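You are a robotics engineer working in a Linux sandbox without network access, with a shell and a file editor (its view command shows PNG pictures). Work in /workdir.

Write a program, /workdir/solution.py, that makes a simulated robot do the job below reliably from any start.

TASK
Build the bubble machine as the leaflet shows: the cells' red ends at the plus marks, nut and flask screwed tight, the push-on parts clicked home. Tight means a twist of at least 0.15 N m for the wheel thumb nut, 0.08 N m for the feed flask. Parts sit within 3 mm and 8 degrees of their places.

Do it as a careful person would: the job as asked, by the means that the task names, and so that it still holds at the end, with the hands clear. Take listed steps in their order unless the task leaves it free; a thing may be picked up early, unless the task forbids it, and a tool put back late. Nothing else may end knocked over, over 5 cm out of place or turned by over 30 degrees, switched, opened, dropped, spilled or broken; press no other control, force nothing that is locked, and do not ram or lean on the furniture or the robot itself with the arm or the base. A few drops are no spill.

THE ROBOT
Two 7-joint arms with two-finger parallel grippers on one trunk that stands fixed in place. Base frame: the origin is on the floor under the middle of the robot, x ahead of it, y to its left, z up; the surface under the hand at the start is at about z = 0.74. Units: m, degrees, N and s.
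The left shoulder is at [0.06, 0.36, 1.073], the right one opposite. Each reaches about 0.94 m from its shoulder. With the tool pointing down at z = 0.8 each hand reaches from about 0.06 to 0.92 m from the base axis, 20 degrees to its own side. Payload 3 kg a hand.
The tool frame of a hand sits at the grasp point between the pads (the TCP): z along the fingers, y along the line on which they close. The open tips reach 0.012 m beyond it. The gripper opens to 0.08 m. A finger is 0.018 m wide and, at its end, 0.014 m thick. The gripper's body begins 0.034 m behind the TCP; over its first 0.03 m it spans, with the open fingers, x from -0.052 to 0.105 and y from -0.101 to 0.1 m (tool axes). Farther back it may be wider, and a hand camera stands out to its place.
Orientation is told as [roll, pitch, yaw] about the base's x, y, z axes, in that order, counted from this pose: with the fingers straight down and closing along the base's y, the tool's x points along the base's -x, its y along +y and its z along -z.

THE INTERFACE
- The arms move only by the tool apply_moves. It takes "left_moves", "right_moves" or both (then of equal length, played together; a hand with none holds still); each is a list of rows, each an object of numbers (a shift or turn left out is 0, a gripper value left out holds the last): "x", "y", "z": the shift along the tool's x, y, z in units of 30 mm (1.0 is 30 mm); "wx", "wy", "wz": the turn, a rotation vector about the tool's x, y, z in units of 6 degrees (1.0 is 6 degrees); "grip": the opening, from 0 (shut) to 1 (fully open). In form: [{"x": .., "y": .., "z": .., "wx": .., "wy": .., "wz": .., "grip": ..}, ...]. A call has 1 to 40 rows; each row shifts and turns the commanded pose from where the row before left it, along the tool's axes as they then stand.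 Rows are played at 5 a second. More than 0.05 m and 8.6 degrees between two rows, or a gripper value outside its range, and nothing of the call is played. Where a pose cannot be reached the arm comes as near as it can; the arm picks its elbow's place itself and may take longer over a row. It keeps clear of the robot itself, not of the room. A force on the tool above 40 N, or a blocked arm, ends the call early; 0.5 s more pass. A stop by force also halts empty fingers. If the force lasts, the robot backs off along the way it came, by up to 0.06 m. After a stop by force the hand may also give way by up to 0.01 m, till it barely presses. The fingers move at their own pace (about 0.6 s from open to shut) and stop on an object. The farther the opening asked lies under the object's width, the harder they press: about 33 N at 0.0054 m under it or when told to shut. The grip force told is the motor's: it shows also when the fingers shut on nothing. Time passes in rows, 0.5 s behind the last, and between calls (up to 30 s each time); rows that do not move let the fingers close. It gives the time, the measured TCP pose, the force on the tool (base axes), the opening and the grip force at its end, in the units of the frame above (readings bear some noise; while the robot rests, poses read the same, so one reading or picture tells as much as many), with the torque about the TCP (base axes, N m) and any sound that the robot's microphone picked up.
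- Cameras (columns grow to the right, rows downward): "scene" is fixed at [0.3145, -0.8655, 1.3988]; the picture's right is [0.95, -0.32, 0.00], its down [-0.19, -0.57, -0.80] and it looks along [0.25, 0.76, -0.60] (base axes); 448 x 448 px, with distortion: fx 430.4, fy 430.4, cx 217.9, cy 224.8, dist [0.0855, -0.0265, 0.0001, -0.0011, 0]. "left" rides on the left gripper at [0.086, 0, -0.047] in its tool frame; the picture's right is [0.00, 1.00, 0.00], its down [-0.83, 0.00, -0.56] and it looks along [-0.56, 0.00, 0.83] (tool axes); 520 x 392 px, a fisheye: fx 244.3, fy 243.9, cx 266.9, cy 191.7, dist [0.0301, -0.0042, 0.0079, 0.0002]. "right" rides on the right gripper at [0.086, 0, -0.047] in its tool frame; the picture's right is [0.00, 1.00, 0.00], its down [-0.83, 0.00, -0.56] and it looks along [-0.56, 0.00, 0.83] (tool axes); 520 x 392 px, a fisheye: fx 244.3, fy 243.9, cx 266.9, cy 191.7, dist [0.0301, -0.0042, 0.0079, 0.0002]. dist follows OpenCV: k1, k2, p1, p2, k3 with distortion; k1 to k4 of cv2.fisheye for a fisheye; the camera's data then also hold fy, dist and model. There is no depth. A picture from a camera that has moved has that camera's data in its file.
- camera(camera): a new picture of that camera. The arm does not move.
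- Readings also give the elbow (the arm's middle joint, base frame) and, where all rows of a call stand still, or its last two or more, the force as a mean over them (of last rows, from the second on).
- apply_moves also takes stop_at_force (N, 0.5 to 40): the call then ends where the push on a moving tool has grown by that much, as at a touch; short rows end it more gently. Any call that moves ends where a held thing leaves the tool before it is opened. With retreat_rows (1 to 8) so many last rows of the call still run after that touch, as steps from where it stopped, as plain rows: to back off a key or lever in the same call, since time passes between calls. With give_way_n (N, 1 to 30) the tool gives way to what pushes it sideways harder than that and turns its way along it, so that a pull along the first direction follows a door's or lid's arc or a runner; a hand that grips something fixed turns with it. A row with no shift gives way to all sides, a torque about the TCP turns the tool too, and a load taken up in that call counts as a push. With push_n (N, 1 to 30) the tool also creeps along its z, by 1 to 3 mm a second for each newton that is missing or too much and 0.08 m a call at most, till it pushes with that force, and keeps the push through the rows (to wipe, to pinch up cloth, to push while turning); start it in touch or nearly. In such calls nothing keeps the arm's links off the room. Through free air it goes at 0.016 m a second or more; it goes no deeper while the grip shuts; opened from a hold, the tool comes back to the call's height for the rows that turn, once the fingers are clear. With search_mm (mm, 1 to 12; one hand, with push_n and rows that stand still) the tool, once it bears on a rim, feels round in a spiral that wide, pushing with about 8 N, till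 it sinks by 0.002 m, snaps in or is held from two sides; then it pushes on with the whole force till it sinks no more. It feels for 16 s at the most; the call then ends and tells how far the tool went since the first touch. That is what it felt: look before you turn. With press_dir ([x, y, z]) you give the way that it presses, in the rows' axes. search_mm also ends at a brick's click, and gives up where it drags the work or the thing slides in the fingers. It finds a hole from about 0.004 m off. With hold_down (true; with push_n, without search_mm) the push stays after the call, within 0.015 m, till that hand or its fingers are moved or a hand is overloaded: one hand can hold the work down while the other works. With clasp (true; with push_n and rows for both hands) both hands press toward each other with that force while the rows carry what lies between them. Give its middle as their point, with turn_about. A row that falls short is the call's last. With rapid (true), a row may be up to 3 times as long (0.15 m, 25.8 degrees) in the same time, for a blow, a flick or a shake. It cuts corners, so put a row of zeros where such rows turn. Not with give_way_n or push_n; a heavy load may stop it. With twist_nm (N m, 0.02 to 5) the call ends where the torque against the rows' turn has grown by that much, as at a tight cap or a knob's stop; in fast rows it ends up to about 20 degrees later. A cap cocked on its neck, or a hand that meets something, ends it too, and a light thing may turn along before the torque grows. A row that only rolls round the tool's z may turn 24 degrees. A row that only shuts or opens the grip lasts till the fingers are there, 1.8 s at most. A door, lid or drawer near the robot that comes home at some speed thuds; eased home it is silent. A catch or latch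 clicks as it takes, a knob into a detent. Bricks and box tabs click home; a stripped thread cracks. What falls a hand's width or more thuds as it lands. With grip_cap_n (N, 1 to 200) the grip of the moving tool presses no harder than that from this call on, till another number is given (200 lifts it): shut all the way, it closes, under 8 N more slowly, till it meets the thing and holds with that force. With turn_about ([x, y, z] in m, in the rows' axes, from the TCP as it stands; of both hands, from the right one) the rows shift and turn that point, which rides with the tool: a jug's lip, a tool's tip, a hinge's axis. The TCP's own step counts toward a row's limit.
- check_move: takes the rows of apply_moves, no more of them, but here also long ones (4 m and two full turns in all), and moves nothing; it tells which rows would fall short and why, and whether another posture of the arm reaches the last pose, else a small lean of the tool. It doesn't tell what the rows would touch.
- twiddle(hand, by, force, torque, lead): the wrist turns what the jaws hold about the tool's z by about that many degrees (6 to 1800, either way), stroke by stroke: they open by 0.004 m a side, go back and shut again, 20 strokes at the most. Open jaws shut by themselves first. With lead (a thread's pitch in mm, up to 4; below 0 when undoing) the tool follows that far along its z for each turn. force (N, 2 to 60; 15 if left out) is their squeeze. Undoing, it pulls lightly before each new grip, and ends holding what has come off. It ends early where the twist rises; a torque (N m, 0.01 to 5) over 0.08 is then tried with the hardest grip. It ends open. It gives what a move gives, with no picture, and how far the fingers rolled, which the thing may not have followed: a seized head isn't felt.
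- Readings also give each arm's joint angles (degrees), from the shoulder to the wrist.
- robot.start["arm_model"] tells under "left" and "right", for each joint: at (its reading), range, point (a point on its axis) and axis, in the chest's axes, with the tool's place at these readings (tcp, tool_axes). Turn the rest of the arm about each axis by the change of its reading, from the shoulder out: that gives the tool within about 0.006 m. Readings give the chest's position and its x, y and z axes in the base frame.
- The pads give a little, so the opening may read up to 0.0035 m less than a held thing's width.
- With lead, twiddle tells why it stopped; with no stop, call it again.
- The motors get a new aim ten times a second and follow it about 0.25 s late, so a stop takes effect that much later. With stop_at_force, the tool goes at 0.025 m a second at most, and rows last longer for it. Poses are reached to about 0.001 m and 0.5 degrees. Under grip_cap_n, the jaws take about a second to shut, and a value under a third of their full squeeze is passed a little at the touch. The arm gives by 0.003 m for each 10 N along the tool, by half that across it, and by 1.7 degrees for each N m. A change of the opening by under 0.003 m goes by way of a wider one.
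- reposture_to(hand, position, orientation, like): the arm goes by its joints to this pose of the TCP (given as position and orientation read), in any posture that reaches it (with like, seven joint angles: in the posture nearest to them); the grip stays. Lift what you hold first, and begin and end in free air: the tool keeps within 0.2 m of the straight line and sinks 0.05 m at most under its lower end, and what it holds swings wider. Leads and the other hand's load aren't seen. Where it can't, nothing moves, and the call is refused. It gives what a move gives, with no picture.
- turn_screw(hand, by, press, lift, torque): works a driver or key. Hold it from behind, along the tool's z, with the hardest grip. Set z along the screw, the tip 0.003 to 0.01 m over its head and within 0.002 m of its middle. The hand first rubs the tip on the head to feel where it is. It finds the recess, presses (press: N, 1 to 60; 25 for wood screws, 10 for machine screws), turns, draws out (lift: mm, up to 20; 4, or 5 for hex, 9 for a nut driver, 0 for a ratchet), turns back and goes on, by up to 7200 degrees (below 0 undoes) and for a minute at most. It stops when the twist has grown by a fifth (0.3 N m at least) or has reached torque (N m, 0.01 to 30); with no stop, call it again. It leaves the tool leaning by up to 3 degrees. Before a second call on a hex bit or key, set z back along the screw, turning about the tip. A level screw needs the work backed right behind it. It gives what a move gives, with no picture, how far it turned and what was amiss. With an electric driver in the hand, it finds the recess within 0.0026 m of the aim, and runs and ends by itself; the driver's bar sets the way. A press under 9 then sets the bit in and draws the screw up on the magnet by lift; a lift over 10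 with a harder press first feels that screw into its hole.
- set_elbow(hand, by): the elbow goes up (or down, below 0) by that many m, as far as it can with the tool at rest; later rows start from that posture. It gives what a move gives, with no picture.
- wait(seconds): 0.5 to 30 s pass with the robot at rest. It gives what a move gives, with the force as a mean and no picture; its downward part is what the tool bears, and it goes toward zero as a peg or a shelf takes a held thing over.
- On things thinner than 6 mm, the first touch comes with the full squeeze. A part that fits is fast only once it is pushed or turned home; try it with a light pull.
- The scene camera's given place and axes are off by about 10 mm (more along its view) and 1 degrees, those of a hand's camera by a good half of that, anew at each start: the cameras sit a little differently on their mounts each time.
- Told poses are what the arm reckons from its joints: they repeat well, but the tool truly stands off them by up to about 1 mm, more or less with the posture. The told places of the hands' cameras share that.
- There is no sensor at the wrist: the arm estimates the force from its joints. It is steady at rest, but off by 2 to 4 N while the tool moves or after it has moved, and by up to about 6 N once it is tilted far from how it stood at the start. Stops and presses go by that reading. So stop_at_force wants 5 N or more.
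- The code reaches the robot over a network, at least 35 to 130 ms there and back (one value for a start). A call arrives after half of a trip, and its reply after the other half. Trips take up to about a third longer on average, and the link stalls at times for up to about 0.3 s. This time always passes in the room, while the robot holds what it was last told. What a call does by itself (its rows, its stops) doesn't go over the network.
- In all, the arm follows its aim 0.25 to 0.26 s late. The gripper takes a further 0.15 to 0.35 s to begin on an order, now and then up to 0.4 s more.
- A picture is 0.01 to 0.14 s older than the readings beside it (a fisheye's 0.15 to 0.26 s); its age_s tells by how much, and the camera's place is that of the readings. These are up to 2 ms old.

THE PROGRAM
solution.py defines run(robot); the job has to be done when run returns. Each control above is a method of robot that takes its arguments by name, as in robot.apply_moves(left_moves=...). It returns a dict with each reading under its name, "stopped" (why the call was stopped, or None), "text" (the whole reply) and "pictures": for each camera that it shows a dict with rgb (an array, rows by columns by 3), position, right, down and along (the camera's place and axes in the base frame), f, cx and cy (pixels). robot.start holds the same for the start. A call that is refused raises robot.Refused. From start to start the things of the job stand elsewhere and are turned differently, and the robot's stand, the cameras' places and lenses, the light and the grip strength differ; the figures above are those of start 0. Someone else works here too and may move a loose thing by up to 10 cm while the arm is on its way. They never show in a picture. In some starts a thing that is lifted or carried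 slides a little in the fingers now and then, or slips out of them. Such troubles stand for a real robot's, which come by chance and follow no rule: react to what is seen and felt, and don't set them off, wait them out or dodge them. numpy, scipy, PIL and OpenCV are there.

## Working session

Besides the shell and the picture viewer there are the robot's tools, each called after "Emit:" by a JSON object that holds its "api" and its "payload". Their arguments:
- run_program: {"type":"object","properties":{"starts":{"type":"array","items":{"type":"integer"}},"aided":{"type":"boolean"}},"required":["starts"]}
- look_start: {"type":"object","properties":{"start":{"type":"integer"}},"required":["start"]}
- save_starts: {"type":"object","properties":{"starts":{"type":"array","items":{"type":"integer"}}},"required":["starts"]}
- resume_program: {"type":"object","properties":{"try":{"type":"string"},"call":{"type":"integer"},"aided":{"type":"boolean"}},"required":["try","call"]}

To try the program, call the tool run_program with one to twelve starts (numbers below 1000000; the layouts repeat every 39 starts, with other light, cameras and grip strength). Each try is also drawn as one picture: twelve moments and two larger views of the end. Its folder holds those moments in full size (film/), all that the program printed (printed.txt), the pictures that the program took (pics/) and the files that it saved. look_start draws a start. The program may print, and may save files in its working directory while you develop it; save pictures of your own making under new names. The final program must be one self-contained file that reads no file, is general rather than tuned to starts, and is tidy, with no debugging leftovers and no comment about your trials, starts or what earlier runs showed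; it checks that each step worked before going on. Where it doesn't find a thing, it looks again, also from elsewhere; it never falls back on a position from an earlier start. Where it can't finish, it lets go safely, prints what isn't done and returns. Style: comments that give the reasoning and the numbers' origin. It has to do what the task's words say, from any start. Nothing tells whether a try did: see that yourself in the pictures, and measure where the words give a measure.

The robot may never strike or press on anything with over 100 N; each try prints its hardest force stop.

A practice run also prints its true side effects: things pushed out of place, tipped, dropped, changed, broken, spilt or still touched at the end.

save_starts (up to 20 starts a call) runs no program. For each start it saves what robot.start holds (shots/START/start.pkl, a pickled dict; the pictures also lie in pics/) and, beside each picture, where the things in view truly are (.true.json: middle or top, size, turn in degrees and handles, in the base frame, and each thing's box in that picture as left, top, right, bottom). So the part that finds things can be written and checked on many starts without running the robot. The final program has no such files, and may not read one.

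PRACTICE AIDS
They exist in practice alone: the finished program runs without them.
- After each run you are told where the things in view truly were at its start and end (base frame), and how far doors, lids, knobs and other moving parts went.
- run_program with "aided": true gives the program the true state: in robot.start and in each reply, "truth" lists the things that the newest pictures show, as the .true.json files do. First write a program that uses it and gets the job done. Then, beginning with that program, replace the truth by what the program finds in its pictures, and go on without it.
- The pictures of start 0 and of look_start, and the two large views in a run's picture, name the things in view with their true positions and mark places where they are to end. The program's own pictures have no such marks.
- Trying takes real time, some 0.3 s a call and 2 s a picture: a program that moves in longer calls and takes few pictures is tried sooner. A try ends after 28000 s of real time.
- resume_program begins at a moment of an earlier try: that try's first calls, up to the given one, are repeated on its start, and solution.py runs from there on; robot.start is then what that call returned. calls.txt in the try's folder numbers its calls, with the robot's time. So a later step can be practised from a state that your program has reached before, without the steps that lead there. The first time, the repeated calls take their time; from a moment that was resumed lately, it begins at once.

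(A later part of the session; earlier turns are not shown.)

```bash
cd /workdir; cat src/50_bench.py
```

```text
# ---------------------------------------------------------------- what lies on the table

# In the order in which they are looked for: plain white, grey and black things are told apart by what is left over.
KIT = ["hub", "cover", "rack", "stand", "duct", "dish", "nut", "gearbox", "wick", "flask", "fan", *["wand"] * 6,
       "cell", "cell", "arm", "knob", "motor"]
FIXTURES = ("rack", "stand")        # parts may lie on them; they stay where they are
# The merits of finds: true ones reach 0.7 to 0.9 and look-alikes about 0.4. A doubtful one gets a closer look.
SURE, DOUBTFUL = 0.55, 0.4
PRESENT = 0.25          # the share of a mounted part's edges that must agree; by chance a tenth of them do


def best_find(finds, least):
    """The best of some (merit, place) that is over a least merit, else a place of None. A clear one ends the search."""
    best = least, None
    for find in finds:
        best = max(best, find, key=lambda entry: entry[0])
        if best[0] > 0.75:
            break
    return best


class Thing:
    """One thing on the bench."""

    def __init__(self, kind):
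        self.kind, self.shape = kind, SHAPES[kind]
        self.pose = None            # in the room; None while it is held or not found
        self.last_seen = None       # the point to look at when it has gone missing
        self.parent = None          # once it is mounted: what it sits on,
        self.seat = None            # its pose on that,
        self.number = None          # and which of its step's seats that is

    def __str__(self):
        return f"the {KINDS[self.kind].name if self.kind in KINDS else self.kind}"

    @property
    def middle(self):
        return self.last_seen if self.pose is None else carry(self.pose, self.shape.middle)

    @property
    def levels(self):
        """The heights over the table at which its paint shows best; the label covers most of the flask's side."""
        tall = self.shape.high[2] > 24.5 * MM and self.kind != "cell"
        return (55 * MM, 20 * MM) if self.kind == "flask" else (20 * MM,) if tall else (5 * MM,)

    @property
    def loose(self):
        """Whether it is a part of the kit that isn't mounted yet."""
        return self.kind in KINDS and self.kind not in FIXTURES and self.parent is None

    def lose(self, near=None):
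        """Gives up its place, so that it is looked for there or near some other point."""
        self.last_seen = self.middle if near is None else near
        self.pose = self.parent = None


class Bench:
    """The things on the table and where they were last seen."""

    def __init__(self):
        self.base, self.leaflet = Thing("base"), Thing("leaflet")
        self.parts = [Thing(kind) for kind in KIT]
        self.top = np.zeros((0, 3))         # points of the table top,
        self.inside = np.zeros(0)           # and how far each is from its edges
        self.failures = []                  # the tool's poses at which something went wrong
        self.doubted = None                 # the base or a mounted part, when a view didn't show it in its place

    def things(self, without=()):
        """The things whose places are known."""
        return [t for t in (self.base, self.leaflet, *self.parts) if t.pose is not None and t not in without]

    def bodies(self, without=()):
        return [(thing.shape, thing.pose) for thing in self.things(without)]

    def cloud(self, without=()):
        """Points all over the known things, and one on the floor so that there is always a nearest."""
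        return np.vstack([np.zeros(3), *(carry(pose, shape.skin) for shape, pose in self.bodies(without))])

    def open_step(self):
        """The first step that isn't done: the sort of part, what it goes on and the free seats there, by number."""
        for kind, on, seats in mounting_plan():
            done = [part.number for part in self.parts if part.kind == kind and part.parent]
            if len(done) < len(seats):
                return kind, self.named(on), {n: seat for n, seat in enumerate(seats) if n not in done}
        return None

    def named(self, kind):
        return next(thing for thing in (self.base, *self.parts) if thing.kind == kind)

    def over_plate(self, points, margin):
        """Whether any of some points is over the base's plate, with that widened by a margin."""
        local = carry(inverse(self.base.pose), np.reshape(points, (-1, 3)))
        return (abs(local[:, :2]) < SHAPES["plate"].high[:2] + margin).all(axis=1).any()

    def strays(self):
        """The loose parts that lie on the machine."""
        return [part for part in self.things()
                if part.loose and self.over_plate(carry(part.pose, part.shape.skin), -2 * MM)]

    def machine(self, upto):
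        """Stand-ins for the parts of all steps up to that of one kind, as they are to sit on the base."""
        ghosts, poses = [], {"base": self.base.pose}
        for kind, on, seats in mounting_plan():
            for seat in seats:
                ghost = Thing(kind)
                ghost.parent, ghost.pose = self.base, poses[on] @ seat
                poses[kind] = ghost.pose
                ghosts.append(ghost)
            if kind == upto:
                return ghosts

    def place(self, thing, pose):
        """Notes a new pose for a thing and all that is mounted on it."""
        thing.pose = pose
        if thing.parent:
            thing.seat = inverse(thing.parent.pose) @ pose
        for part in self.parts:
            if part.parent is thing:
                self.place(part, pose @ part.seat)

    def unmount(self, part):
        """Takes a part, and all that was mounted on it, for loose again and to be looked for."""
        for other in self.parts:
            if other.parent is part:
                self.unmount(other)
        part.lose()

    def chart_top(self, views):
        """Notes where there is table to set things on: all that looks like it, with the things on it filled in."""
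        chart = Chart(views, 0)
        top = cv2.morphologyEx((chart.layer("table") > 0.5).astype(np.uint8), cv2.MORPH_CLOSE, np.ones((21, 21)))
        inside = cv2.distanceTransform(top, cv2.DIST_L2, 3)[::3, ::3] * chart.STEP
        self.top, self.inside = chart.points[::3, ::3][inside > 0.05], inside[inside > 0.05]

    def measure(self, thing, views, poses, span, may_lean=False):
        """The best (merit, pose) for a loose thing near some poses; the merit joins its outline and its edges."""
        shape, others = thing.shape, self.bodies([thing])
        score, pose = match(views, shape, poses, span, others)
        if score < 0.25:
            return 0.0, pose
        # The hub's pins hardly show in its outline.
        pose, agreed = max((fit(views, shape, pose @ upright(0, 0, 0, yaw), FLAT, others)
                            for yaw in range(0, 60 if thing.kind == "hub" else 1, 10)),
                           key=lambda found: thing.kind == "hub" and evidence(views, shape, found[0], others))
        if len(views) > 1 and (may_lean or lean_of(pose) > 0.01 or thing.kind == "flask"):
            # It may lie on the rack, lean on its edge or stand in the stand, which takes two views to tell.
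            pose, agreed = fit(views, shape, pose, ALL_SIX, others, (5, 3, 2, 2, 2), doubt=(0.01, 0.2))
        return math.sqrt(score * agreed), settled(thing.kind, pose)

    def charts(self, views, *area):
        """A function that gives the chart at a height, drawing each only once."""
        hiding = self.bodies(self.parts)
        return functools.cache(lambda height: Chart(views, height, hiding, *area))

    def finds_on_table(self, thing, views, charts, ways):
        """The (merit, pose) of each likely place for a thing on the table, lying in any of some ways."""
        radius = thing.shape.radius
        # Parts may lie on fixtures, but no two parts share their room, nor two fixtures.
        taken = self.cloud([t for t in self.things()
                            if t not in self.parts or (t.kind in FIXTURES) != (thing.kind in FIXTURES)])
        for level in thing.levels:
            spots = charts(level).spots(KINDS[thing.kind].paint, min(radius, 0.02 if level > 0.01 else 0.06), taken)
            # Nearer is the robot itself, and no hand reaches farther out.
            for spot in itertools.islice((spot for spot in spots if 0.15 < spot[0] < 1.05), 4):
                if near := best_views(views, spot, 3, self.bodies()):
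                    poses = resting_poses(thing.kind, ways, *spot[:2])
                    merit, pose = self.measure(thing, near, poses, 0.012 + 0.3 * radius)
                    away = KDTree(taken).query(carry(pose, thing.shape.skin))[0]
                    if np.mean(away < 4 * MM) < 0.3:
                        yield merit * (0.75 if self.by_leaflet(spot) else 1), pose

    def by_leaflet(self, point):
        """Whether a point lies where the leaflet's print or its white margin may pass for a part."""
        if self.leaflet.pose is None:
            return point[0] > 0.95
        x, y, _ = carry(inverse(self.leaflet.pose), point)
        return y > -0.01 and abs(x) < self.leaflet.shape.high[0] + 0.05 + y

    def finds_on_seats(self, thing, views, point, reach):
        """The same for a part that may have dropped into a seat of its own near a point."""
        kind, parent, seats = self.open_step() or (None, None, {})
        for pose in (parent.pose @ seat for seat in seats.values() if kind == thing.kind):
            if np.linalg.norm((carry(pose, thing.shape.middle) - point)[:2]) < reach:
                turns = [pose @ upright(0, 0, 0, yaw) for yaw in range(0, KINDS[kind].repeat % 180 or 1, 12)]
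                yield self.measure(thing, views, turns, 2 * MM, may_lean=True)

    def finds_on_plate(self, thing, views, spot):
        """The same for a part that may have come to rest on the base's plate, at about a spot."""
        if self.over_plate(spot, 0.02) and spot[2] < TABLE_Z + DECK * MM + 2 * thing.shape.radius:
            for way in KINDS[thing.kind].rests:
                poses = [raised(pose, DECK * MM) for pose in resting_poses(thing.kind, [way], *spot[:2])]
                yield self.measure(thing, views, poses, 8 * MM + 0.3 * thing.shape.radius)

    def finds_on_top(self, thing, views, point):
        """The same for a thing that may have fallen on others near a point."""
        traces = Traces(views, thing.shape, self.bodies([thing]))
        for spot in itertools.islice(traces.spots(point), 2):
            if len(near := best_views(views, spot, 4, self.bodies([thing]))) > 1:
                yield from (self.measure(thing, near, [pose], 3 * MM) for pose in traces.poses(spot, 4))
                yield from self.finds_on_plate(thing, near, spot)

    def search(self, views):
        """Looks all over the views for all the things as they are laid out. Doubtful finds are only noted."""
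        charts = self.charts(views)
        for count in (1, None):
            for thing in self.parts:
                if thing.pose is None:
                    ways = KINDS[thing.kind].rests[:count]
                    merit, thing.pose = best_find(self.finds_on_table(thing, views, charts, ways), DOUBTFUL)
                    note("  search", thing.kind, merit, *(() if thing.pose is None else (thing.middle / MM, lean_of(thing.pose))))  # dev
                    if thing.pose is not None and (merit < SURE or count is None):
                        thing.lose()

    def locate(self, thing, views, near, tried):
        """The likeliest point for a missing thing, within 0.3 m of one or anywhere, but for those tried; or None."""
        area = () if near is None else (near[:2], 0.3)
        finds = self.finds_on_table(thing, views, self.charts(views, *area), KINDS[thing.kind].rests)
        if near is not None:
            finds = itertools.chain(finds, self.finds_on_seats(thing, views, near, 0.1),
                                    self.finds_on_top(thing, views, near))
        spots = ((merit, carry(pose, thing.shape.middle)) for merit, pose in finds)
        merit, spot = best_find(((merit, spot) for merit, spot in spots
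                                 if all(np.linalg.norm(spot - old) > 0.015 for old in tried)), 0.25)
        note("  locate", thing.kind, merit, *(() if spot is None else (spot / MM,)))  # dev
        return spot

    def identify(self, thing, views, spot):
        """Works out from close views how a thing lies at a spot: on the table, in a seat or on other things."""
        others, kind = self.bodies([thing]), thing.kind
        starts = [[way] for pose in Traces(views, thing.shape, others).poses(spot, 4)
                  for way in (pose, end_over_end(kind, pose))]
        if spot[2] < TABLE_Z + thing.shape.radius + 0.01:
            starts += [resting_poses(kind, [way], *spot[:2]) for way in KINDS[kind].rests]
        finds = [*(self.measure(thing, views, poses, 8 * MM, may_lean=True) for poses in starts),
                 *self.finds_on_plate(thing, views, spot), *self.finds_on_seats(thing, views, spot, 0.025)]
        # Many parts have the same outline either way up, and views from above tell little of the height. So the best
        # find is tried again both ways and higher up, and then the inner edges decide.
        best = max(finds, key=lambda find: find[0])[1]
        finds += [self.measure(thing, views, [raised(way, rise * MM)], 4 * MM, may_lean=True)
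                  for way in (best, end_over_end(kind, best)) for rise in (0, 3, 6)]
        dev_finds(self, thing, views, spot, finds)  # dev
        # Finds have been set level, so they first get back any slight lean.
        poses = [fit(views, thing.shape, pose, ALL_SIX, others, (3, 2, 2), doubt=(0.01, 0.2))[0]
                 for merit, pose in finds if merit > SURE]
        if poses:
            thing.pose = settled(kind, max(poses, key=lambda pose: evidence(views, thing.shape, pose, others)))

    def measure_neighbours(self, thing, views):
        """Measures the loose things round one that has been found again, since it may have pushed them."""
        for other in self.things([thing]):
            if other.loose and np.linalg.norm(other.middle - thing.middle) < 0.06 + other.shape.radius:
                about = frame(other.middle)
                turns = [about @ upright(0, 0, 0, yaw) @ inverse(about) @ other.pose for yaw in range(-36, 37, 12)]
                merit, pose = self.measure(other, views, turns, 0.015, may_lean=other in self.strays())
                note("  neighbour", other.kind, merit, misfit(other.kind, pose, other.pose))  # dev
                if merit > SURE:
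                    other.pose = pose

    def notice(self, view, load=()):
        """Gives up the places of loose things where a view shows bare table, and returns those things."""
        gone = []
        for thing in self.things():
            if thing in self.parts and thing.parent is None and np.linalg.norm(thing.middle - view.eye) < 0.35:
                score = match([view], thing.shape, [thing.pose], 3 * MM, [*self.bodies([thing]), *load])[0]
                if score < -0.25:
                    note("  gone", thing.kind, score)  # dev
                    thing.lose()
                    gone.append(thing)
        return gone

    def measure_base(self, view, load=()):
        """Measures the base anew and returns whether it is still about there.

        The arm's own error of up to a mm changes with its posture, so the base is let rise and lean a little: that
        puts its sockets where this posture will find them.
        """
        flat = upright(*self.base.pose[:2, 3], TABLE_Z, yaw_of(self.base.pose))
        pose, agreed = fit([view], self.base.shape, flat, ALL_SIX, [*self.bodies([self.base]), *load], (8, 5, 3, 2, 2),
                           doubt=((5 * MM, 5 * MM, MM), (0.002, 0.002, 0.05)))
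        note("  base", agreed, twist_of(inverse(self.base.pose) @ pose) / MM)  # dev
        if agreed > 0.45:
            self.place(self.base, pose)
        return agreed > 0.45

    def measure_mounted(self, part, view, load=()):
        """Measures a part that others go on within the play of its seat, and returns whether it is there at all.

        The hub turns freely, so it is tried at several turns.
        """
        wands = [wand for wand in self.parts if wand.kind == "wand" and wand.parent is part]
        shape = wheel_shape(tuple(sorted(wand.number for wand in wands))) if wands else part.shape
        others, found = [*self.bodies([part, *wands]), *load], []
        for yaw in (0, -7, 7, -14, 14, -21, 21, -28, 28) if part.kind == "hub" else (0,):
            pose, agreed = fit([view], shape, part.pose @ upright(0, 0, 0, yaw), FLAT, others, (4, 2, 2, 2, 2),
                               doubt=(MM, 0.1))
            found.append((evidence([view], shape, pose, others), agreed, pose))
        _, agreed, pose = max(found, key=lambda entry: entry[0])
        note("  parent", part.kind, _, agreed, twist_of(inverse(part.pose) @ pose) / MM, yaw_of(inverse(self.base.pose) @ pose))  # dev
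        if agreed > 0.4:
            self.place(part, pose)
        return agreed > PRESENT

    def sits_right(self, part, views):
        """Whether views show a mounted part down on its seat: to 2.5 mm and 6 degrees, inside the task's limits."""
        pose, agreed = fit(views, part.shape, part.pose, ALL_SIX, self.bodies([part]), (8, 5, 3, 2, 2),
                           doubt=((MM, MM, 5 * MM), (0.02, 0.02, 0.1)))
        off, turned = misfit(part.kind, pose, part.pose)
        note("  seated", part.kind, agreed, off, turned)  # dev
        return agreed > 0.45 and off[2] < 2.5 and turned < 6

    def agreement(self, part, view):
        """The share of a mounted part's edges that a view shows in their places; None if under 40 are in sight."""
        others = self.bodies([part])
        if (~Edges(view, part.shape, part.pose, others).plain).sum() < 40:
            return None
        return fit([view], part.shape, part.pose, ALL_SIX, others, (3, 2, 2), doubt=(MM, 0.02))[1]
```

```bash
cd /workdir; cat src/70_fitter.py
```

```text
# ---------------------------------------------------------------- getting about and looking

# A round of lookouts over one half of the table, as far as a hand reaches: x, |y| and the wrist's turn. They lie 0.3 m
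# apart, which is about what one view shows clearly.
TOUR = ((0.35, 0.15, 100), (0.35, 0.5, -30), (0.6, 0.58, 100), (0.85, 0.4, -30), (0.85, 0.1, 100), (0.6, 0.3, -30))


class Scout:
    """The robot at its bench, as far as it travels and looks for things."""

    def __init__(self, robot):
        readings = dict(robot.start)
        self.robot, self.bench = robot, Bench()
        self.hands = [Hand(robot, side, readings) for side in ("right", "left")]

    def route(self, hand, goal):
        """A line of poses from straight over the hand to straight over a goal that clears all things by 20 mm.

        A part is carried as low as that allows, so that it can't fall far. An empty hand stays over the tallest loose
        part, wherever that may have been put.
        """
        line, points = [hand.aim, *hand.path([hand.aim, goal], 0.015, 6, ease=False)], self.bench.cloud()
        if hand.aim[:3, 2] @ goal[:3, 2] < 0.85:        # from one tilt to quite another it passes upright
            half = line[len(line) // 2]
            half = tool_pose(half[:3, 3], split_turn(half[:3, :3])[0])
            line = [hand.aim, *hand.path([hand.aim, half, goal], 0.015, 6, ease=False)]
        tree, ends = KDTree(points), [hand.aim[2, 3], goal[2, 3]]

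        def at(pose, height):
            return hand.within_reach(raised(pose, height - pose[2, 3]), 5 * MM)

        def clear(pose):
            # room() looks no farther than the fingertips, so it is asked 25 mm lower as well.
            rooms = [room(pose, points), room(raised(pose, -25 * MM), points) + 15, over_table(pose, FULL_OPENING),
                     hand.wrist_room(pose, points)]
            if hand.part:
                skin = carry(pose @ hand.hold, hand.part.shape.skin[::3])
                rooms += [tree.query(skin)[0].min() / MM, (skin[:, 2].min() - TABLE_Z) / MM]
            return min(rooms) > 20

        heights = np.linspace(*np.maximum(ends, TABLE_Z + 0.12), len(line))
        if hand.part:
            heights = np.r_[ends[0], np.full(len(line) - 2, min(ends)), ends[1]]
        for i, pose in enumerate(line):
            while heights[i] < 1.1 and not clear(at(pose, heights[i])):
                heights[i] += 0.01
        # It goes up once and down once, by ramps of 45 degrees that begin a step early.
        heights = np.minimum(np.maximum.accumulate(heights), np.maximum.accumulate(heights[::-1])[::-1])
        along = np.arange(len(line)) * np.linalg.norm((goal - hand.aim)[:2, 3]) / len(line)
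        heights = (heights - np.maximum(abs(along - along[:, None]) - 0.02, 0)).max(axis=1)
        return [at(pose, height) for pose, height in zip(line, heights)]

    def travel(self, hand, goal, opening=None):
        """Takes a hand to a pose. Among the things it comes down slowly, feeling for one that was put in its way."""
        # A posture that has gone far awry is put right beforehand, and any other once the arm keeps falling short.
        for limit in (math.inf if hand.part else 100, 60, 0):
            if hand.awry() > limit:
                hand.untangle()
            line = self.route(hand, goal)
            low = goal[2, 3] < min(TABLE_Z + 0.17, line[-1][2, 3] - 5 * MM)
            legs = [line[0], line] if low else [line[0], line, goal]
            reply = hand.move(*legs, pace=STEADY if hand.part else BRISK, opening=opening)
            if not reply["stopped"]:
                hand.raise_elbow()
                if low and gap(hand.pose, line[-1])[0] < 4 * MM:
                    reply = hand.move(goal, pace=STEADY, stop_at_force=1.5 * TOUCH)
            if reply["stopped"]:
                raise Trouble(f"the {hand.side} hand was {reply['stopped']}")
            if gap(hand.pose, goal)[0] < 4 * MM:
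                return
            note("  short", gap(hand.pose, goal)[0] / MM, extra(reply), hand.read("joint angles"))  # dev
        raise Trouble(f"the {hand.side} hand couldn't reach its goal")

    def rest(self, hand):
        if gap(hand.aim, hand.rest)[0] > 0.02:
            self.travel(hand, hand.rest)

    def go(self, hand, goal, opening=None):
        """Takes a hand to a pose, once the other is out of the way."""
        for other in self.hands:
            if other is not hand:
                self.rest(other)
        self.travel(hand, goal, opening)

    def look_at(self, point, height=0.25, wrist=0.0, pitch=0.0, hand=None):
        """A view of a point from a camera about so high over it, or from as near as the hand may go."""
        hand = hand or self.hands[int(point[1] > 0)]
        axes = tool_pose((0, 0, 0), hand.easy_yaw(np.array(point)) + SIDES[hand.side] * wrist, pitch)
        # The clear part of the picture has its middle 25 degrees from the tool's z.
        sight = axes[:3, :3] @ turn("y", -25) @ UP
        eye = np.array([*point, TABLE_Z][:3]) + sight * height / sight[2]
        pose = shifted(axes, eye - carry(axes, CAMERA_MOUNT[:3, 3]))
        pose[0, 3] = max(pose[0, 3], 0.3)           # clear of the robot's trunk
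        points = self.bench.cloud()
        while room(raised(hand.within_reach(pose), -30 * MM), points) < 30:
            pose = raised(pose, 0.02)
        self.go(hand, hand.within_reach(pose), FULL_OPENING)
        return hand.look()

    def survey(self):
        """Finds the base, calibrates both cameras on it, and finds the leaflet and the parts."""
        bench = self.bench
        views = [View(self.robot.start["pictures"][hand.side], hand.lens, hand.pose, hand.opening * MM)
                 for hand in self.hands]
        for point in ((0.62, -0.05), (0.5, -0.25), (0.5, 0.15), (0.8, -0.1)):
            views.append(self.look_at(point, 0.4, 0, hand=self.hands[0]))
            bench.base.pose = find_plate(views)
            if bench.base.pose is not None:
                break
        else:
            raise Trouble("the base wasn't found")
        bench.leaflet.pose = find_leaflet(views, bench.base.pose)
        for hand in self.hands:
            views += self.calibrate_camera(hand)
            for x, y in ((0.15, 0.2), (0.15, 0.42), (-0.1, 0.42), (-0.1, 0.2)):
                views.append(self.look_at(bench.base.pose[:2, 3] + (x, SIDES[hand.side] * y), 0.27, 45, hand=hand))
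        bench.leaflet.pose = find_leaflet(views, bench.base.pose)
        bench.chart_top(views)
        bench.search(views)
        for part in bench.parts:            # till it is found, a part is in the way unawares
            if part.pose is None:
                self.find(part, needed=part.loose)

    def calibrate_camera(self, hand):
        """Looks at the base from four sides to find how the camera sits on the hand, and returns the views."""
        base = self.bench.base
        for _ in range(3):
            views = [self.look_at(base.pose[:2, 3], height, wrist, pitch, hand)
                     for height, wrist, pitch in ((0.22, -65, 0), (0.2, 0, 15), (0.26, 45, -15), (0.22, 95, 0))]
            pose = find_plate(views[1:2])
            pose, _ = calibrate(views, SHAPES["plate"], base.pose if pose is None else pose, (16, 12, 8, 5, 3, 2))
            pose, agreed = calibrate(views, base.shape, right_way_round(views, pose), (4, 3, 2, 2, 2))
            note("calibrated", hand.side, agreed, pose[:3, 3] / MM, yaw_of(pose), twist_of(hand.lens.error) / MM)  # dev
            if agreed > 0.6:
                base.pose = pose
                return views
            hand.lens.error = np.eye(4)
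            pose = find_plate(views[-1:])
            base.pose = base.pose if pose is None else pose
        raise Trouble(f"the {hand.side} camera couldn't be calibrated")

    def find_base(self):
        """Finds the base again after it has been moved, with all that is mounted on it."""
        bench, base = self.bench, self.bench.base
        for wrist in (0, 80, -60):
            views = [self.look_at(base.middle[:2], 0.33, wrist + more) for more in (0, 40)]
            flat = upright(*base.pose[:2, 3], TABLE_Z, yaw_of(base.pose))
            pose = match(views, SHAPES["plate"], [flat @ upright(0, 0, 0, yaw) for yaw in range(-45, 46, 3)], 0.12)[1]
            before = base.pose
            bench.place(base, fit(views, SHAPES["plate"], pose, FLAT, reaches=(8, 5, 3, 2))[0])
            if bench.measure_base(views[-1]):
                return
            bench.place(base, before)
        raise Trouble("the base wasn't found again")

    def look_round(self, point, wrists, height=0.25, pitch=0.0):
        """Views of a point from several sides, as far as a hand gets there; things that have gone are noticed."""
        views = []
        for wrist in wrists:
            try:
                views.append(self.look_at(point, height, wrist, pitch))
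                self.bench.notice(views[-1])
            except Trouble as trouble:
                print(f"{trouble}; looking from elsewhere")
        return views

    def look_closely(self, point):
        """Views of a point from close by and all round."""
        return self.look_round(point, (-110, 0, 110), 0.13, -12)

    def find(self, part, needed):
        """Looks for a part round where it was last seen, and all over the table if it is needed now."""
        last, views, tried = part.last_seen, [], []
        rounds = [] if last is None else [(last, [(last[:2], wrists)]) for wrists in ((-50, 70), (10, -110, 120))]
        if needed:
            rounds += [(None, [((x, side * y), (wrist,)) for x, y, wrist in TOUR]) for side in (-1, 1)]
        for near, lookouts in rounds:
            views += [view for point, wrists in lookouts for view in self.look_round(point, wrists)]
            spot = self.bench.locate(part, views, near, tried) if views else None
            if spot is not None and len(close := self.look_closely(spot)) > 1:
                self.bench.identify(part, close, spot)
                if part.pose is not None:
                    return self.bench.measure_neighbours(part, close)
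                views, tried = views + close, tried + [spot]
        part.last_seen = None


# ---------------------------------------------------------------- the work

class Fitter(Scout):
    """The robot at its bench, as it takes parts and mounts them."""

    def check_hold(self, hand, view):
        """Measures how the held part lies in the fingers, and returns whether the view shows that clearly.

        A slide along the fingers looks much like a shift toward the camera, so it is believed only where it is large.
        """
        shape, others, held, axes = hand.part.shape, self.bench.bodies(), view.tool @ hand.hold, view.tool[:3, :3]
        pose, agreed = max((fit([view], shape, shifted(held, slide * MM * axes[:, 2]), ALL_SIX, others,
                                (5, 3, 2, 2, 2, 2), axes, ((2 * MM, 0.3 * MM, 3 * MM), (0.005, 0.05, 0.05)))
                            for slide in (0, 3, 6)), key=lambda found: evidence([view], shape, found[0], others))
        slide = (carry(pose, shape.middle) - carry(held, shape.middle)) @ axes[:, 2]
        swing = math.degrees(twist_of(pose @ inverse(held))[3:] @ axes[:, 1])
        if abs(slide) < 1.2 * MM and abs(swing) < 1.5:
            pose, agreed = fit([view], shape, held, ALL_SIX, others, (5, 3, 2, 2), axes,
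                               ((2 * MM, 0.3 * MM, 0.4 * MM), (0.005, 0.01, 0.05)))
        note("  hold", agreed, slide / MM, swing, twist_of(inverse(view.tool) @ pose @ inverse(hand.hold)) / MM, hand.opening)  # dev
        if agreed > 0.3:
            hand.hold = inverse(view.tool) @ pose
        return agreed > 0.3

    def take(self, errand):
        """Looks at a part from close by and grips it; or returns False, where things lie otherwise than planned."""
        hand, part, grasp, bench = errand.hand, errand.part, errand.grasp, self.bench
        planned = part.pose
        behind = max(0.045, 0.03 - carry(grasp.hold, part.shape.crease_points)[:, 2].min())
        self.go(hand, backed(errand.take.tool, behind), errand.take.opening)
        view = hand.look()
        merit, pose = bench.measure(part, [view], [planned], 0.012)
        note("  hover", merit, misfit(part.kind, pose, planned))  # dev
        if merit < 0.45:            # from a slant or in the hand's shadow its paint may fail, and then its edges decide
            pose, agreed = fit([view], part.shape, planned, FLAT, bench.bodies([part]))
            note("  edges", agreed, misfit(part.kind, pose, planned))  # dev
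            if agreed < 0.65:
                part.lose()
                raise Trouble(f"{part} isn't where it was")
        part.pose = pose
        off, turned = misfit(part.kind, pose, planned)
        if bench.notice(view) or np.linalg.norm(off) > min(5, errand.take.room) or turned > 8:
            return False
        alike = min(pose @ repeats(part.kind), key=lambda same: gap(same, planned)[1])
        tool = (alike if KINDS[part.kind].repeat else pose) @ inverse(planned) @ errand.take.tool
        part.lose()
        hand.move(backed(tool, behind - 0.01), pace=GENTLE)
        if hand.feel(tool)["stopped"] and gap(hand.pose, tool)[0] > 2.5 * MM:
            raise Trouble(f"the fingers met something on their way down to {part}")
        hand.play([hand.aim], 0.0, grip_cap_n=KINDS[part.kind].squeeze)
        note("  grip", hand.opening, hand.read("grasp_force"), twist_of(inverse(tool) @ hand.pose) / MM)  # dev
        # The pads give by up to 3.5 mm, and foam by some more.
        if not max(1, grasp.width - 5) < hand.opening < grasp.width + 1.5:
            hand.play([hand.aim], errand.take.opening)
            raise Trouble(f"the fingers didn't close on {part}")
        # Closing fingers bring the part to their middle and square to their pads.
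        hand.part, hand.width = part, hand.opening
        hand.hold = shifted(grasp.hold, (inverse(hand.pose) @ tool)[:3, 3] * (1, 0, 1))
        arm_drop(hand)  # dev
        return True

    def lift(self, hand):
        """Lifts the held part gently, out of the rack, the stand or a socket."""
        reply = hand.move(raised(hand.aim, 25 * MM), pace=2 * GENTLE)
        if reply["stopped"]:
            raise Trouble(f"the {hand.side} hand was {reply['stopped']}")

    def let_go(self, hand, opening):
        """Opens the fingers and draws them back."""
        hand.part = None
        hand.play([hand.aim], opening)
        hand.move(backed(hand.aim, 0.045), pace=STEADY)

    def set_down(self, errand):
        """Sets the held part down on the table, by feel."""
        hand, part = errand.hand, errand.part
        self.lift(hand)
        self.go(hand, raised(errand.end @ inverse(hand.hold), 0.03))
        view = hand.look()
        self.bench.notice(view, hand.load)
        clear = self.check_hold(hand, view)
        hand.feel(raised(errand.end @ inverse(hand.hold), -5 * MM))
        height = (hand.pose @ hand.hold - errand.end)[2, 3]
        note("  set down", (hand.pose @ hand.hold - errand.end)[:3, 3] / MM)  # dev
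        part.pose = errand.end
        if errand.grasp.released is not errand.grasp.rest or not clear or abs(height) > 2.5 * MM:
            part.lose()
        self.let_go(hand, errand.leave.opening)

    def line_up(self, hand, parent, seat):
        """Brings the held part over its seat and measures both there."""
        bench, over = self.bench, (KINDS[hand.part.kind].depth + 14) * MM
        self.lift(hand)
        self.go(hand, raised(parent.pose @ seat @ inverse(hand.hold), over))
        view = hand.look()
        if not bench.measure_base(view, hand.load):
            bench.doubted = bench.base
            raise Trouble("the base isn't where it was")
        if not self.check_hold(hand, view):
            raise Trouble(f"{hand.part} has turned in the fingers")
        if parent is not bench.base and not bench.measure_mounted(parent, view, hand.load):
            bench.doubted = parent
            raise Trouble(f"{parent} isn't where it was")

    def slide_home(self, hand, goal):
        """Lowers the held part into its seat and returns whether it went home; a screwed one only meets its thread."""
        kind = KINDS[hand.part.kind]

        def home():
            return (hand.pose - goal)[2, 3] / MM < (kind.depth - 4 if kind.torque else 2.5)

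        def clicked(reply):
            note("   ", (hand.pose - goal)[:3, 3] / MM, hand.read("force"), extra(reply)[:110])  # dev
            return kind.snaps and ("snap" in reply["text"] or "click" in reply["text"])

        if hand.aim[2, 3] > goal[2, 3] + (kind.depth + 8) * MM:
            hand.move(raised(goal, (kind.depth + 8) * MM), raised(goal, (kind.depth + 4) * MM), pace=GENTLE)
        # Most snaps take under 14 N, and 8 N is the least push that stands clear of the force reading's wander.
        force = 14 if kind.snaps else 8
        done = clicked(hand.feel(raised(goal, -3 * MM)))
        # It may only have grazed the rim, so it is pushed straight on first: feeling round can drag the machine.
        if not done and (kind.snaps or not home()):
            done = clicked(hand.press(force))
        if not done and not home():
            done = clicked(hand.press(force, search_mm=3))
        if kind.snaps and not done:
            done = clicked(hand.press(25))
        return done or home()

    def screw_tight(self, hand, goal):
        """Turns the held nut or flask down its thread. One that binds before half the way is undone and held again."""
        part, kind, rolled = hand.part, KINDS[hand.part.kind], 0
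        to_go = 360 * (hand.pose - goal)[2, 3] / MM / kind.lead
        to_go *= dev_undo(part)  # dev
        hand.part = None            # the thread holds it from here on
        for _ in range(5):
            reply = hand.call("twiddle", hand=hand.side, by=1800, lead=kind.lead, torque=kind.torque)
            hand.aim, rolled = hand.pose, rolled + reply["fingers rolled"]
            note("  twiddle", to_go, (hand.pose - goal)[:3, 3] / MM, hand.read("force"), hand.opening, extra(reply), hub_truth(hand))  # dev
            if reply["stopped"]:
                break
        if "torque asked" in str(reply["stopped"]) and rolled > to_go / 2:
            return True
        for _ in range(5):
            reply = hand.call("twiddle", hand=hand.side, by=-1800, lead=-kind.lead, torque=2 * kind.torque)
            hand.aim = hand.pose
            note("  undo", (hand.pose - goal)[:3, 3] / MM, hand.read("force"), hand.opening, extra(reply))  # dev
            if hand.opening < kind.width + 1.5:
                hand.part = part
                self.lift(hand)
                hand.unwind()
                return False
        raise Trouble(f"{part} turns neither tight nor loose")

    def mount(self, errand):
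        """Puts the held part on its seat, lets go and checks by a picture that it sits there."""
        hand, part, bench = errand.hand, errand.part, self.bench
        kind, (_, parent, _) = KINDS[part.kind], bench.open_step()
        seat = inverse(parent.pose) @ errand.end
        # One that has dropped into its seat may have caught there, so it isn't pulled out but only pushed home.
        off, turned = misfit(part.kind, hand.pose @ hand.hold, errand.end)
        in_seat = math.hypot(*off[:2]) < 2 and off[2] < kind.depth - 4 and turned < 6
        if in_seat:
            seat = min(seat @ repeats(part.kind), key=lambda same: gap(parent.pose @ same, hand.pose @ hand.hold)[1])
        for attempt in range(3):
            if attempt or not in_seat:
                self.line_up(hand, parent, seat)
            goal = parent.pose @ seat @ inverse(hand.hold)
            if self.slide_home(hand, goal) and (not kind.torque or self.screw_tight(hand, goal)):
                break
        else:
            raise Trouble(f"{part} wouldn't go home")
        part.parent, part.number = parent, errand.number
        bench.place(part, parent.pose @ seat)
        self.let_go(hand, errand.leave.opening)
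        if kind.torque:
            hand.unwind()
        view = hand.look()
        bench.measure_base(view)
        if parent is not bench.base:
            bench.measure_mounted(parent, view)
        if not bench.sits_right(part, [view]):
            self.inspect(part)

    def inspect(self, part):
        """Looks at a mounted part from three sides. If it isn't on its seat, it counts as loose again."""
        views = self.look_closely(part.middle)
        if views and not self.bench.sits_right(part, views):
            print(f"{part} doesn't sit right")
            note("UNMOUNT", part.kind)  # dev
            self.bench.unmount(part)

    def settle_doubt(self):
        """Looks for the base or the mounted part that a view didn't show in its place."""
        if self.bench.doubted is self.bench.base:
            self.find_base()
        else:
            self.inspect(self.bench.doubted)
        self.bench.doubted = None

    def review(self):
        """Looks over the finished machine from three sides, and returns the parts that are missing from their seats."""
        bench, best = self.bench, {}
        dev_dump("review", state=dev_state(bench))  # dev
        for view in self.look_round(raised(bench.base.pose, 0.05)[:3, 3], (-110, 0, 110), 0.2):
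            note("review", view.n)  # dev
            if bench.measure_base(view):
                bench.measure_mounted(bench.named("hub"), view)
                for part in bench.parts:
                    if part.parent and (agreed := bench.agreement(part, view)) is not None:
                        best[part] = max(agreed, best.get(part, 0))
        note("review shares", *(f"{part.kind}:{agreed:.2f}" for part, agreed in best.items()))  # dev
        return [part for part, agreed in best.items() if agreed < PRESENT]

    def straighten_wheel(self):
        """Turns the free hub by a wand's socket till two of its pins lie along the base, as the leaflet shows."""
        bench, hub = self.bench, self.bench.named("hub")
        # The pads keep outside the nut's flange, which covers the inner third of the sockets.
        grasps = [Grasp(inverse(tool_pose((10 * MM, 0, 14 * MM), yaw)), KINDS["wand"].width) for yaw in (0, 180)]
        for _ in range(3):
            view = self.look_at(hub.middle, 0.155)
            if bench.measure_base(view):
                bench.measure_mounted(hub, view)
            # The strokes that screw the nut on turn the hub back the other way, by about 3 degrees in all.
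            turned = wrap(yaw_of(inverse(bench.base.pose) @ hub.pose) + 3, 60)
            note("wheel", turned, hub_truth(self.hands[0]))  # dev
            if abs(turned) < 1.5:
                return
            planners = [Planner(self.hands, bench, part) for part in bench.parts if part.kind == "wand"]
            stop, hand = min(((planner.best_stop(hand, planner.part.pose, grasp, LEAVING), hand)
                              for planner, hand, grasp in itertools.product(planners, self.hands, grasps)),
                             key=lambda option: option[0].cost)
            if stop.cost == math.inf:
                raise Trouble("no hand reaches the wheel")
            self.go(hand, backed(stop.tool, 0.03), stop.opening)
            if not hand.feel(stop.tool)["stopped"]:
                hand.play([hand.aim], 0.0, grip_cap_n=12)
                arc = [hub.pose @ upright(0, 0, 0, -share * turned) for share in np.linspace(0, 1, 5)[1:]]
                hand.move(*(pose @ inverse(hub.pose) @ stop.tool for pose in arc), pace=MM, stop_at_force=TOUCH)
                note("  turned", extra(hand.readings), hand.read("force"), hand.opening)  # dev
                bench.place(hub, arc[-1])
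            self.let_go(hand, stop.opening)

    def recover(self, errand):
        """After trouble: sets down a part that is still held, and lifts the hand clear."""
        hand = errand.hand
        for _ in range(2):
            try:
                hand.call("wait", seconds=1.0)
                hand.aim = hand.pose
                if hand.part:
                    aside = Planner(self.hands, self.bench, hand.part).set_down(hand, errand.grasp, errand.take)
                    if aside.leave.cost < math.inf:
                        self.set_down(aside)
                        if not self.bench.doubted:      # the fault may be in how it was thought to lie
                            aside.part.lose()
                        return
                break
            except Trouble as trouble:
                print(trouble)
                note("TROUBLE 2", trouble)  # dev
        self.free(hand)

    def free(self, hand):
        """Lifts a hand clear. What is still between its fingers is first set down on whatever is below."""
        hand.aim = hand.pose
        if hand.opening > 1 and hand.read("grasp_force") > 5:
            if hand.part:
                hand.part.lose(hand.pose[:3, 3])
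            hand.part = None
            hand.feel(raised(hand.aim, TABLE_Z + FINGERTIPS * MM - hand.aim[2, 3]))
            hand.play([hand.aim], hand.opening + LEAVING[1])
        hand.move(backed(hand.aim, 0.045), pace=STEADY)

    def carry_out(self, errand):
        """Runs an errand, and puts things in order again if it goes wrong."""
        note(errand.part.kind, "RELAY" if errand.number is None else "mount", errand.hand.side, errand.take.cost, errand.leave.cost, errand.take.opening, errand.leave.opening, errand.take.tool[:3, 3] / MM, errand.leave.tool[:3, 3] / MM, 180 - lean_of(errand.take.tool), 180 - lean_of(errand.leave.tool), errand.grasp.width, lean_of(errand.grasp.released), lean_of(errand.grasp.rest))  # dev
        stop = errand.take
        try:
            if self.take(errand):
                stop = errand.leave
                (self.set_down if errand.number is None else self.mount)(errand)
        except Trouble as trouble:
            print(f"{trouble}; trying again")
            self.bench.failures.append(stop.tool)
            note("TROUBLE", trouble)  # dev
            self.recover(errand)

    def choose_errand(self, kind, parent, seats, foresee):
        """The next errand of a step. Parts that lie on the machine go first, then those that it would grow over."""
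        bench = self.bench
        seats = {number: parent.pose @ seat for number, seat in seats.items()}
        for part in bench.strays() + (in_shadow(self.hands, bench) if foresee else []):
            errand = next_errand(self.hands, bench, [part], seats if part.kind == kind else None)
            if errand:
                return errand
        return next_errand(self.hands, bench, [part for part in bench.parts if part.kind == kind and part.loose], seats)

    def build(self):
        """Works through the leaflet's steps. Each part gets a few tries to spare for detours and mishaps."""
        bench, tries = self.bench, collections.Counter()
        while step := bench.open_step():
            kind, _, seats = step
            tries[kind, len(seats)] += 1
            if tries[kind, len(seats)] > 12:
                if dev_skip(bench, step): continue  # dev
                raise Trouble(f"{bench.named(kind)} couldn't be mounted")
            try:
                if bench.doubted:
                    self.settle_doubt()
                    continue
                for part in bench.parts:
                    if part.pose is None:
                        self.find(part, needed=part.kind == kind)
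                if kind == "nut":
                    self.straighten_wheel()
                # Gearbox and hub are where the machine grows higher and wider than the hand's body passes.
                errand = self.choose_errand(*step, foresee=kind in ("gearbox", "hub") and tries[kind, 1] < 6)
                if errand is None:
                    # What can't be taken as it is thought to lie gets another look.
                    tries[kind, len(seats)] += 3
                    note("NO ERRAND", kind)  # dev
                    for part in bench.things():
                        if part.kind == kind and part.loose:
                            part.lose()
                else:
                    self.carry_out(errand)
            except (Trouble, self.robot.Refused) as trouble:
                print(f"{trouble}; trying again")
                note("TROUBLE 3", trouble)  # dev
                for hand in self.hands:
                    self.free(hand)
        dev_end(self)  # dev

    def leave(self):
        """Takes both hands out of the way, empty."""
        for hand in self.hands:
            with contextlib.suppress(Trouble, self.robot.Refused):
                self.free(hand)
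                self.rest(hand)


def run(robot):
    robot = Recorder(robot)  # dev
    fitter, askew = Fitter(robot), []
    try:
        fitter.survey()
        fitter.build()
        askew = fitter.review()
    except (Trouble, robot.Refused) as trouble:
        print(f"Stopped: {trouble}")
    finally:
        fitter.leave()
    undone = [KINDS[part.kind].name for part in fitter.bench.parts if part.loose or part in askew]
    print(f"Not in place: {', '.join(undone)}." if undone else "The bubble machine is built.")
```

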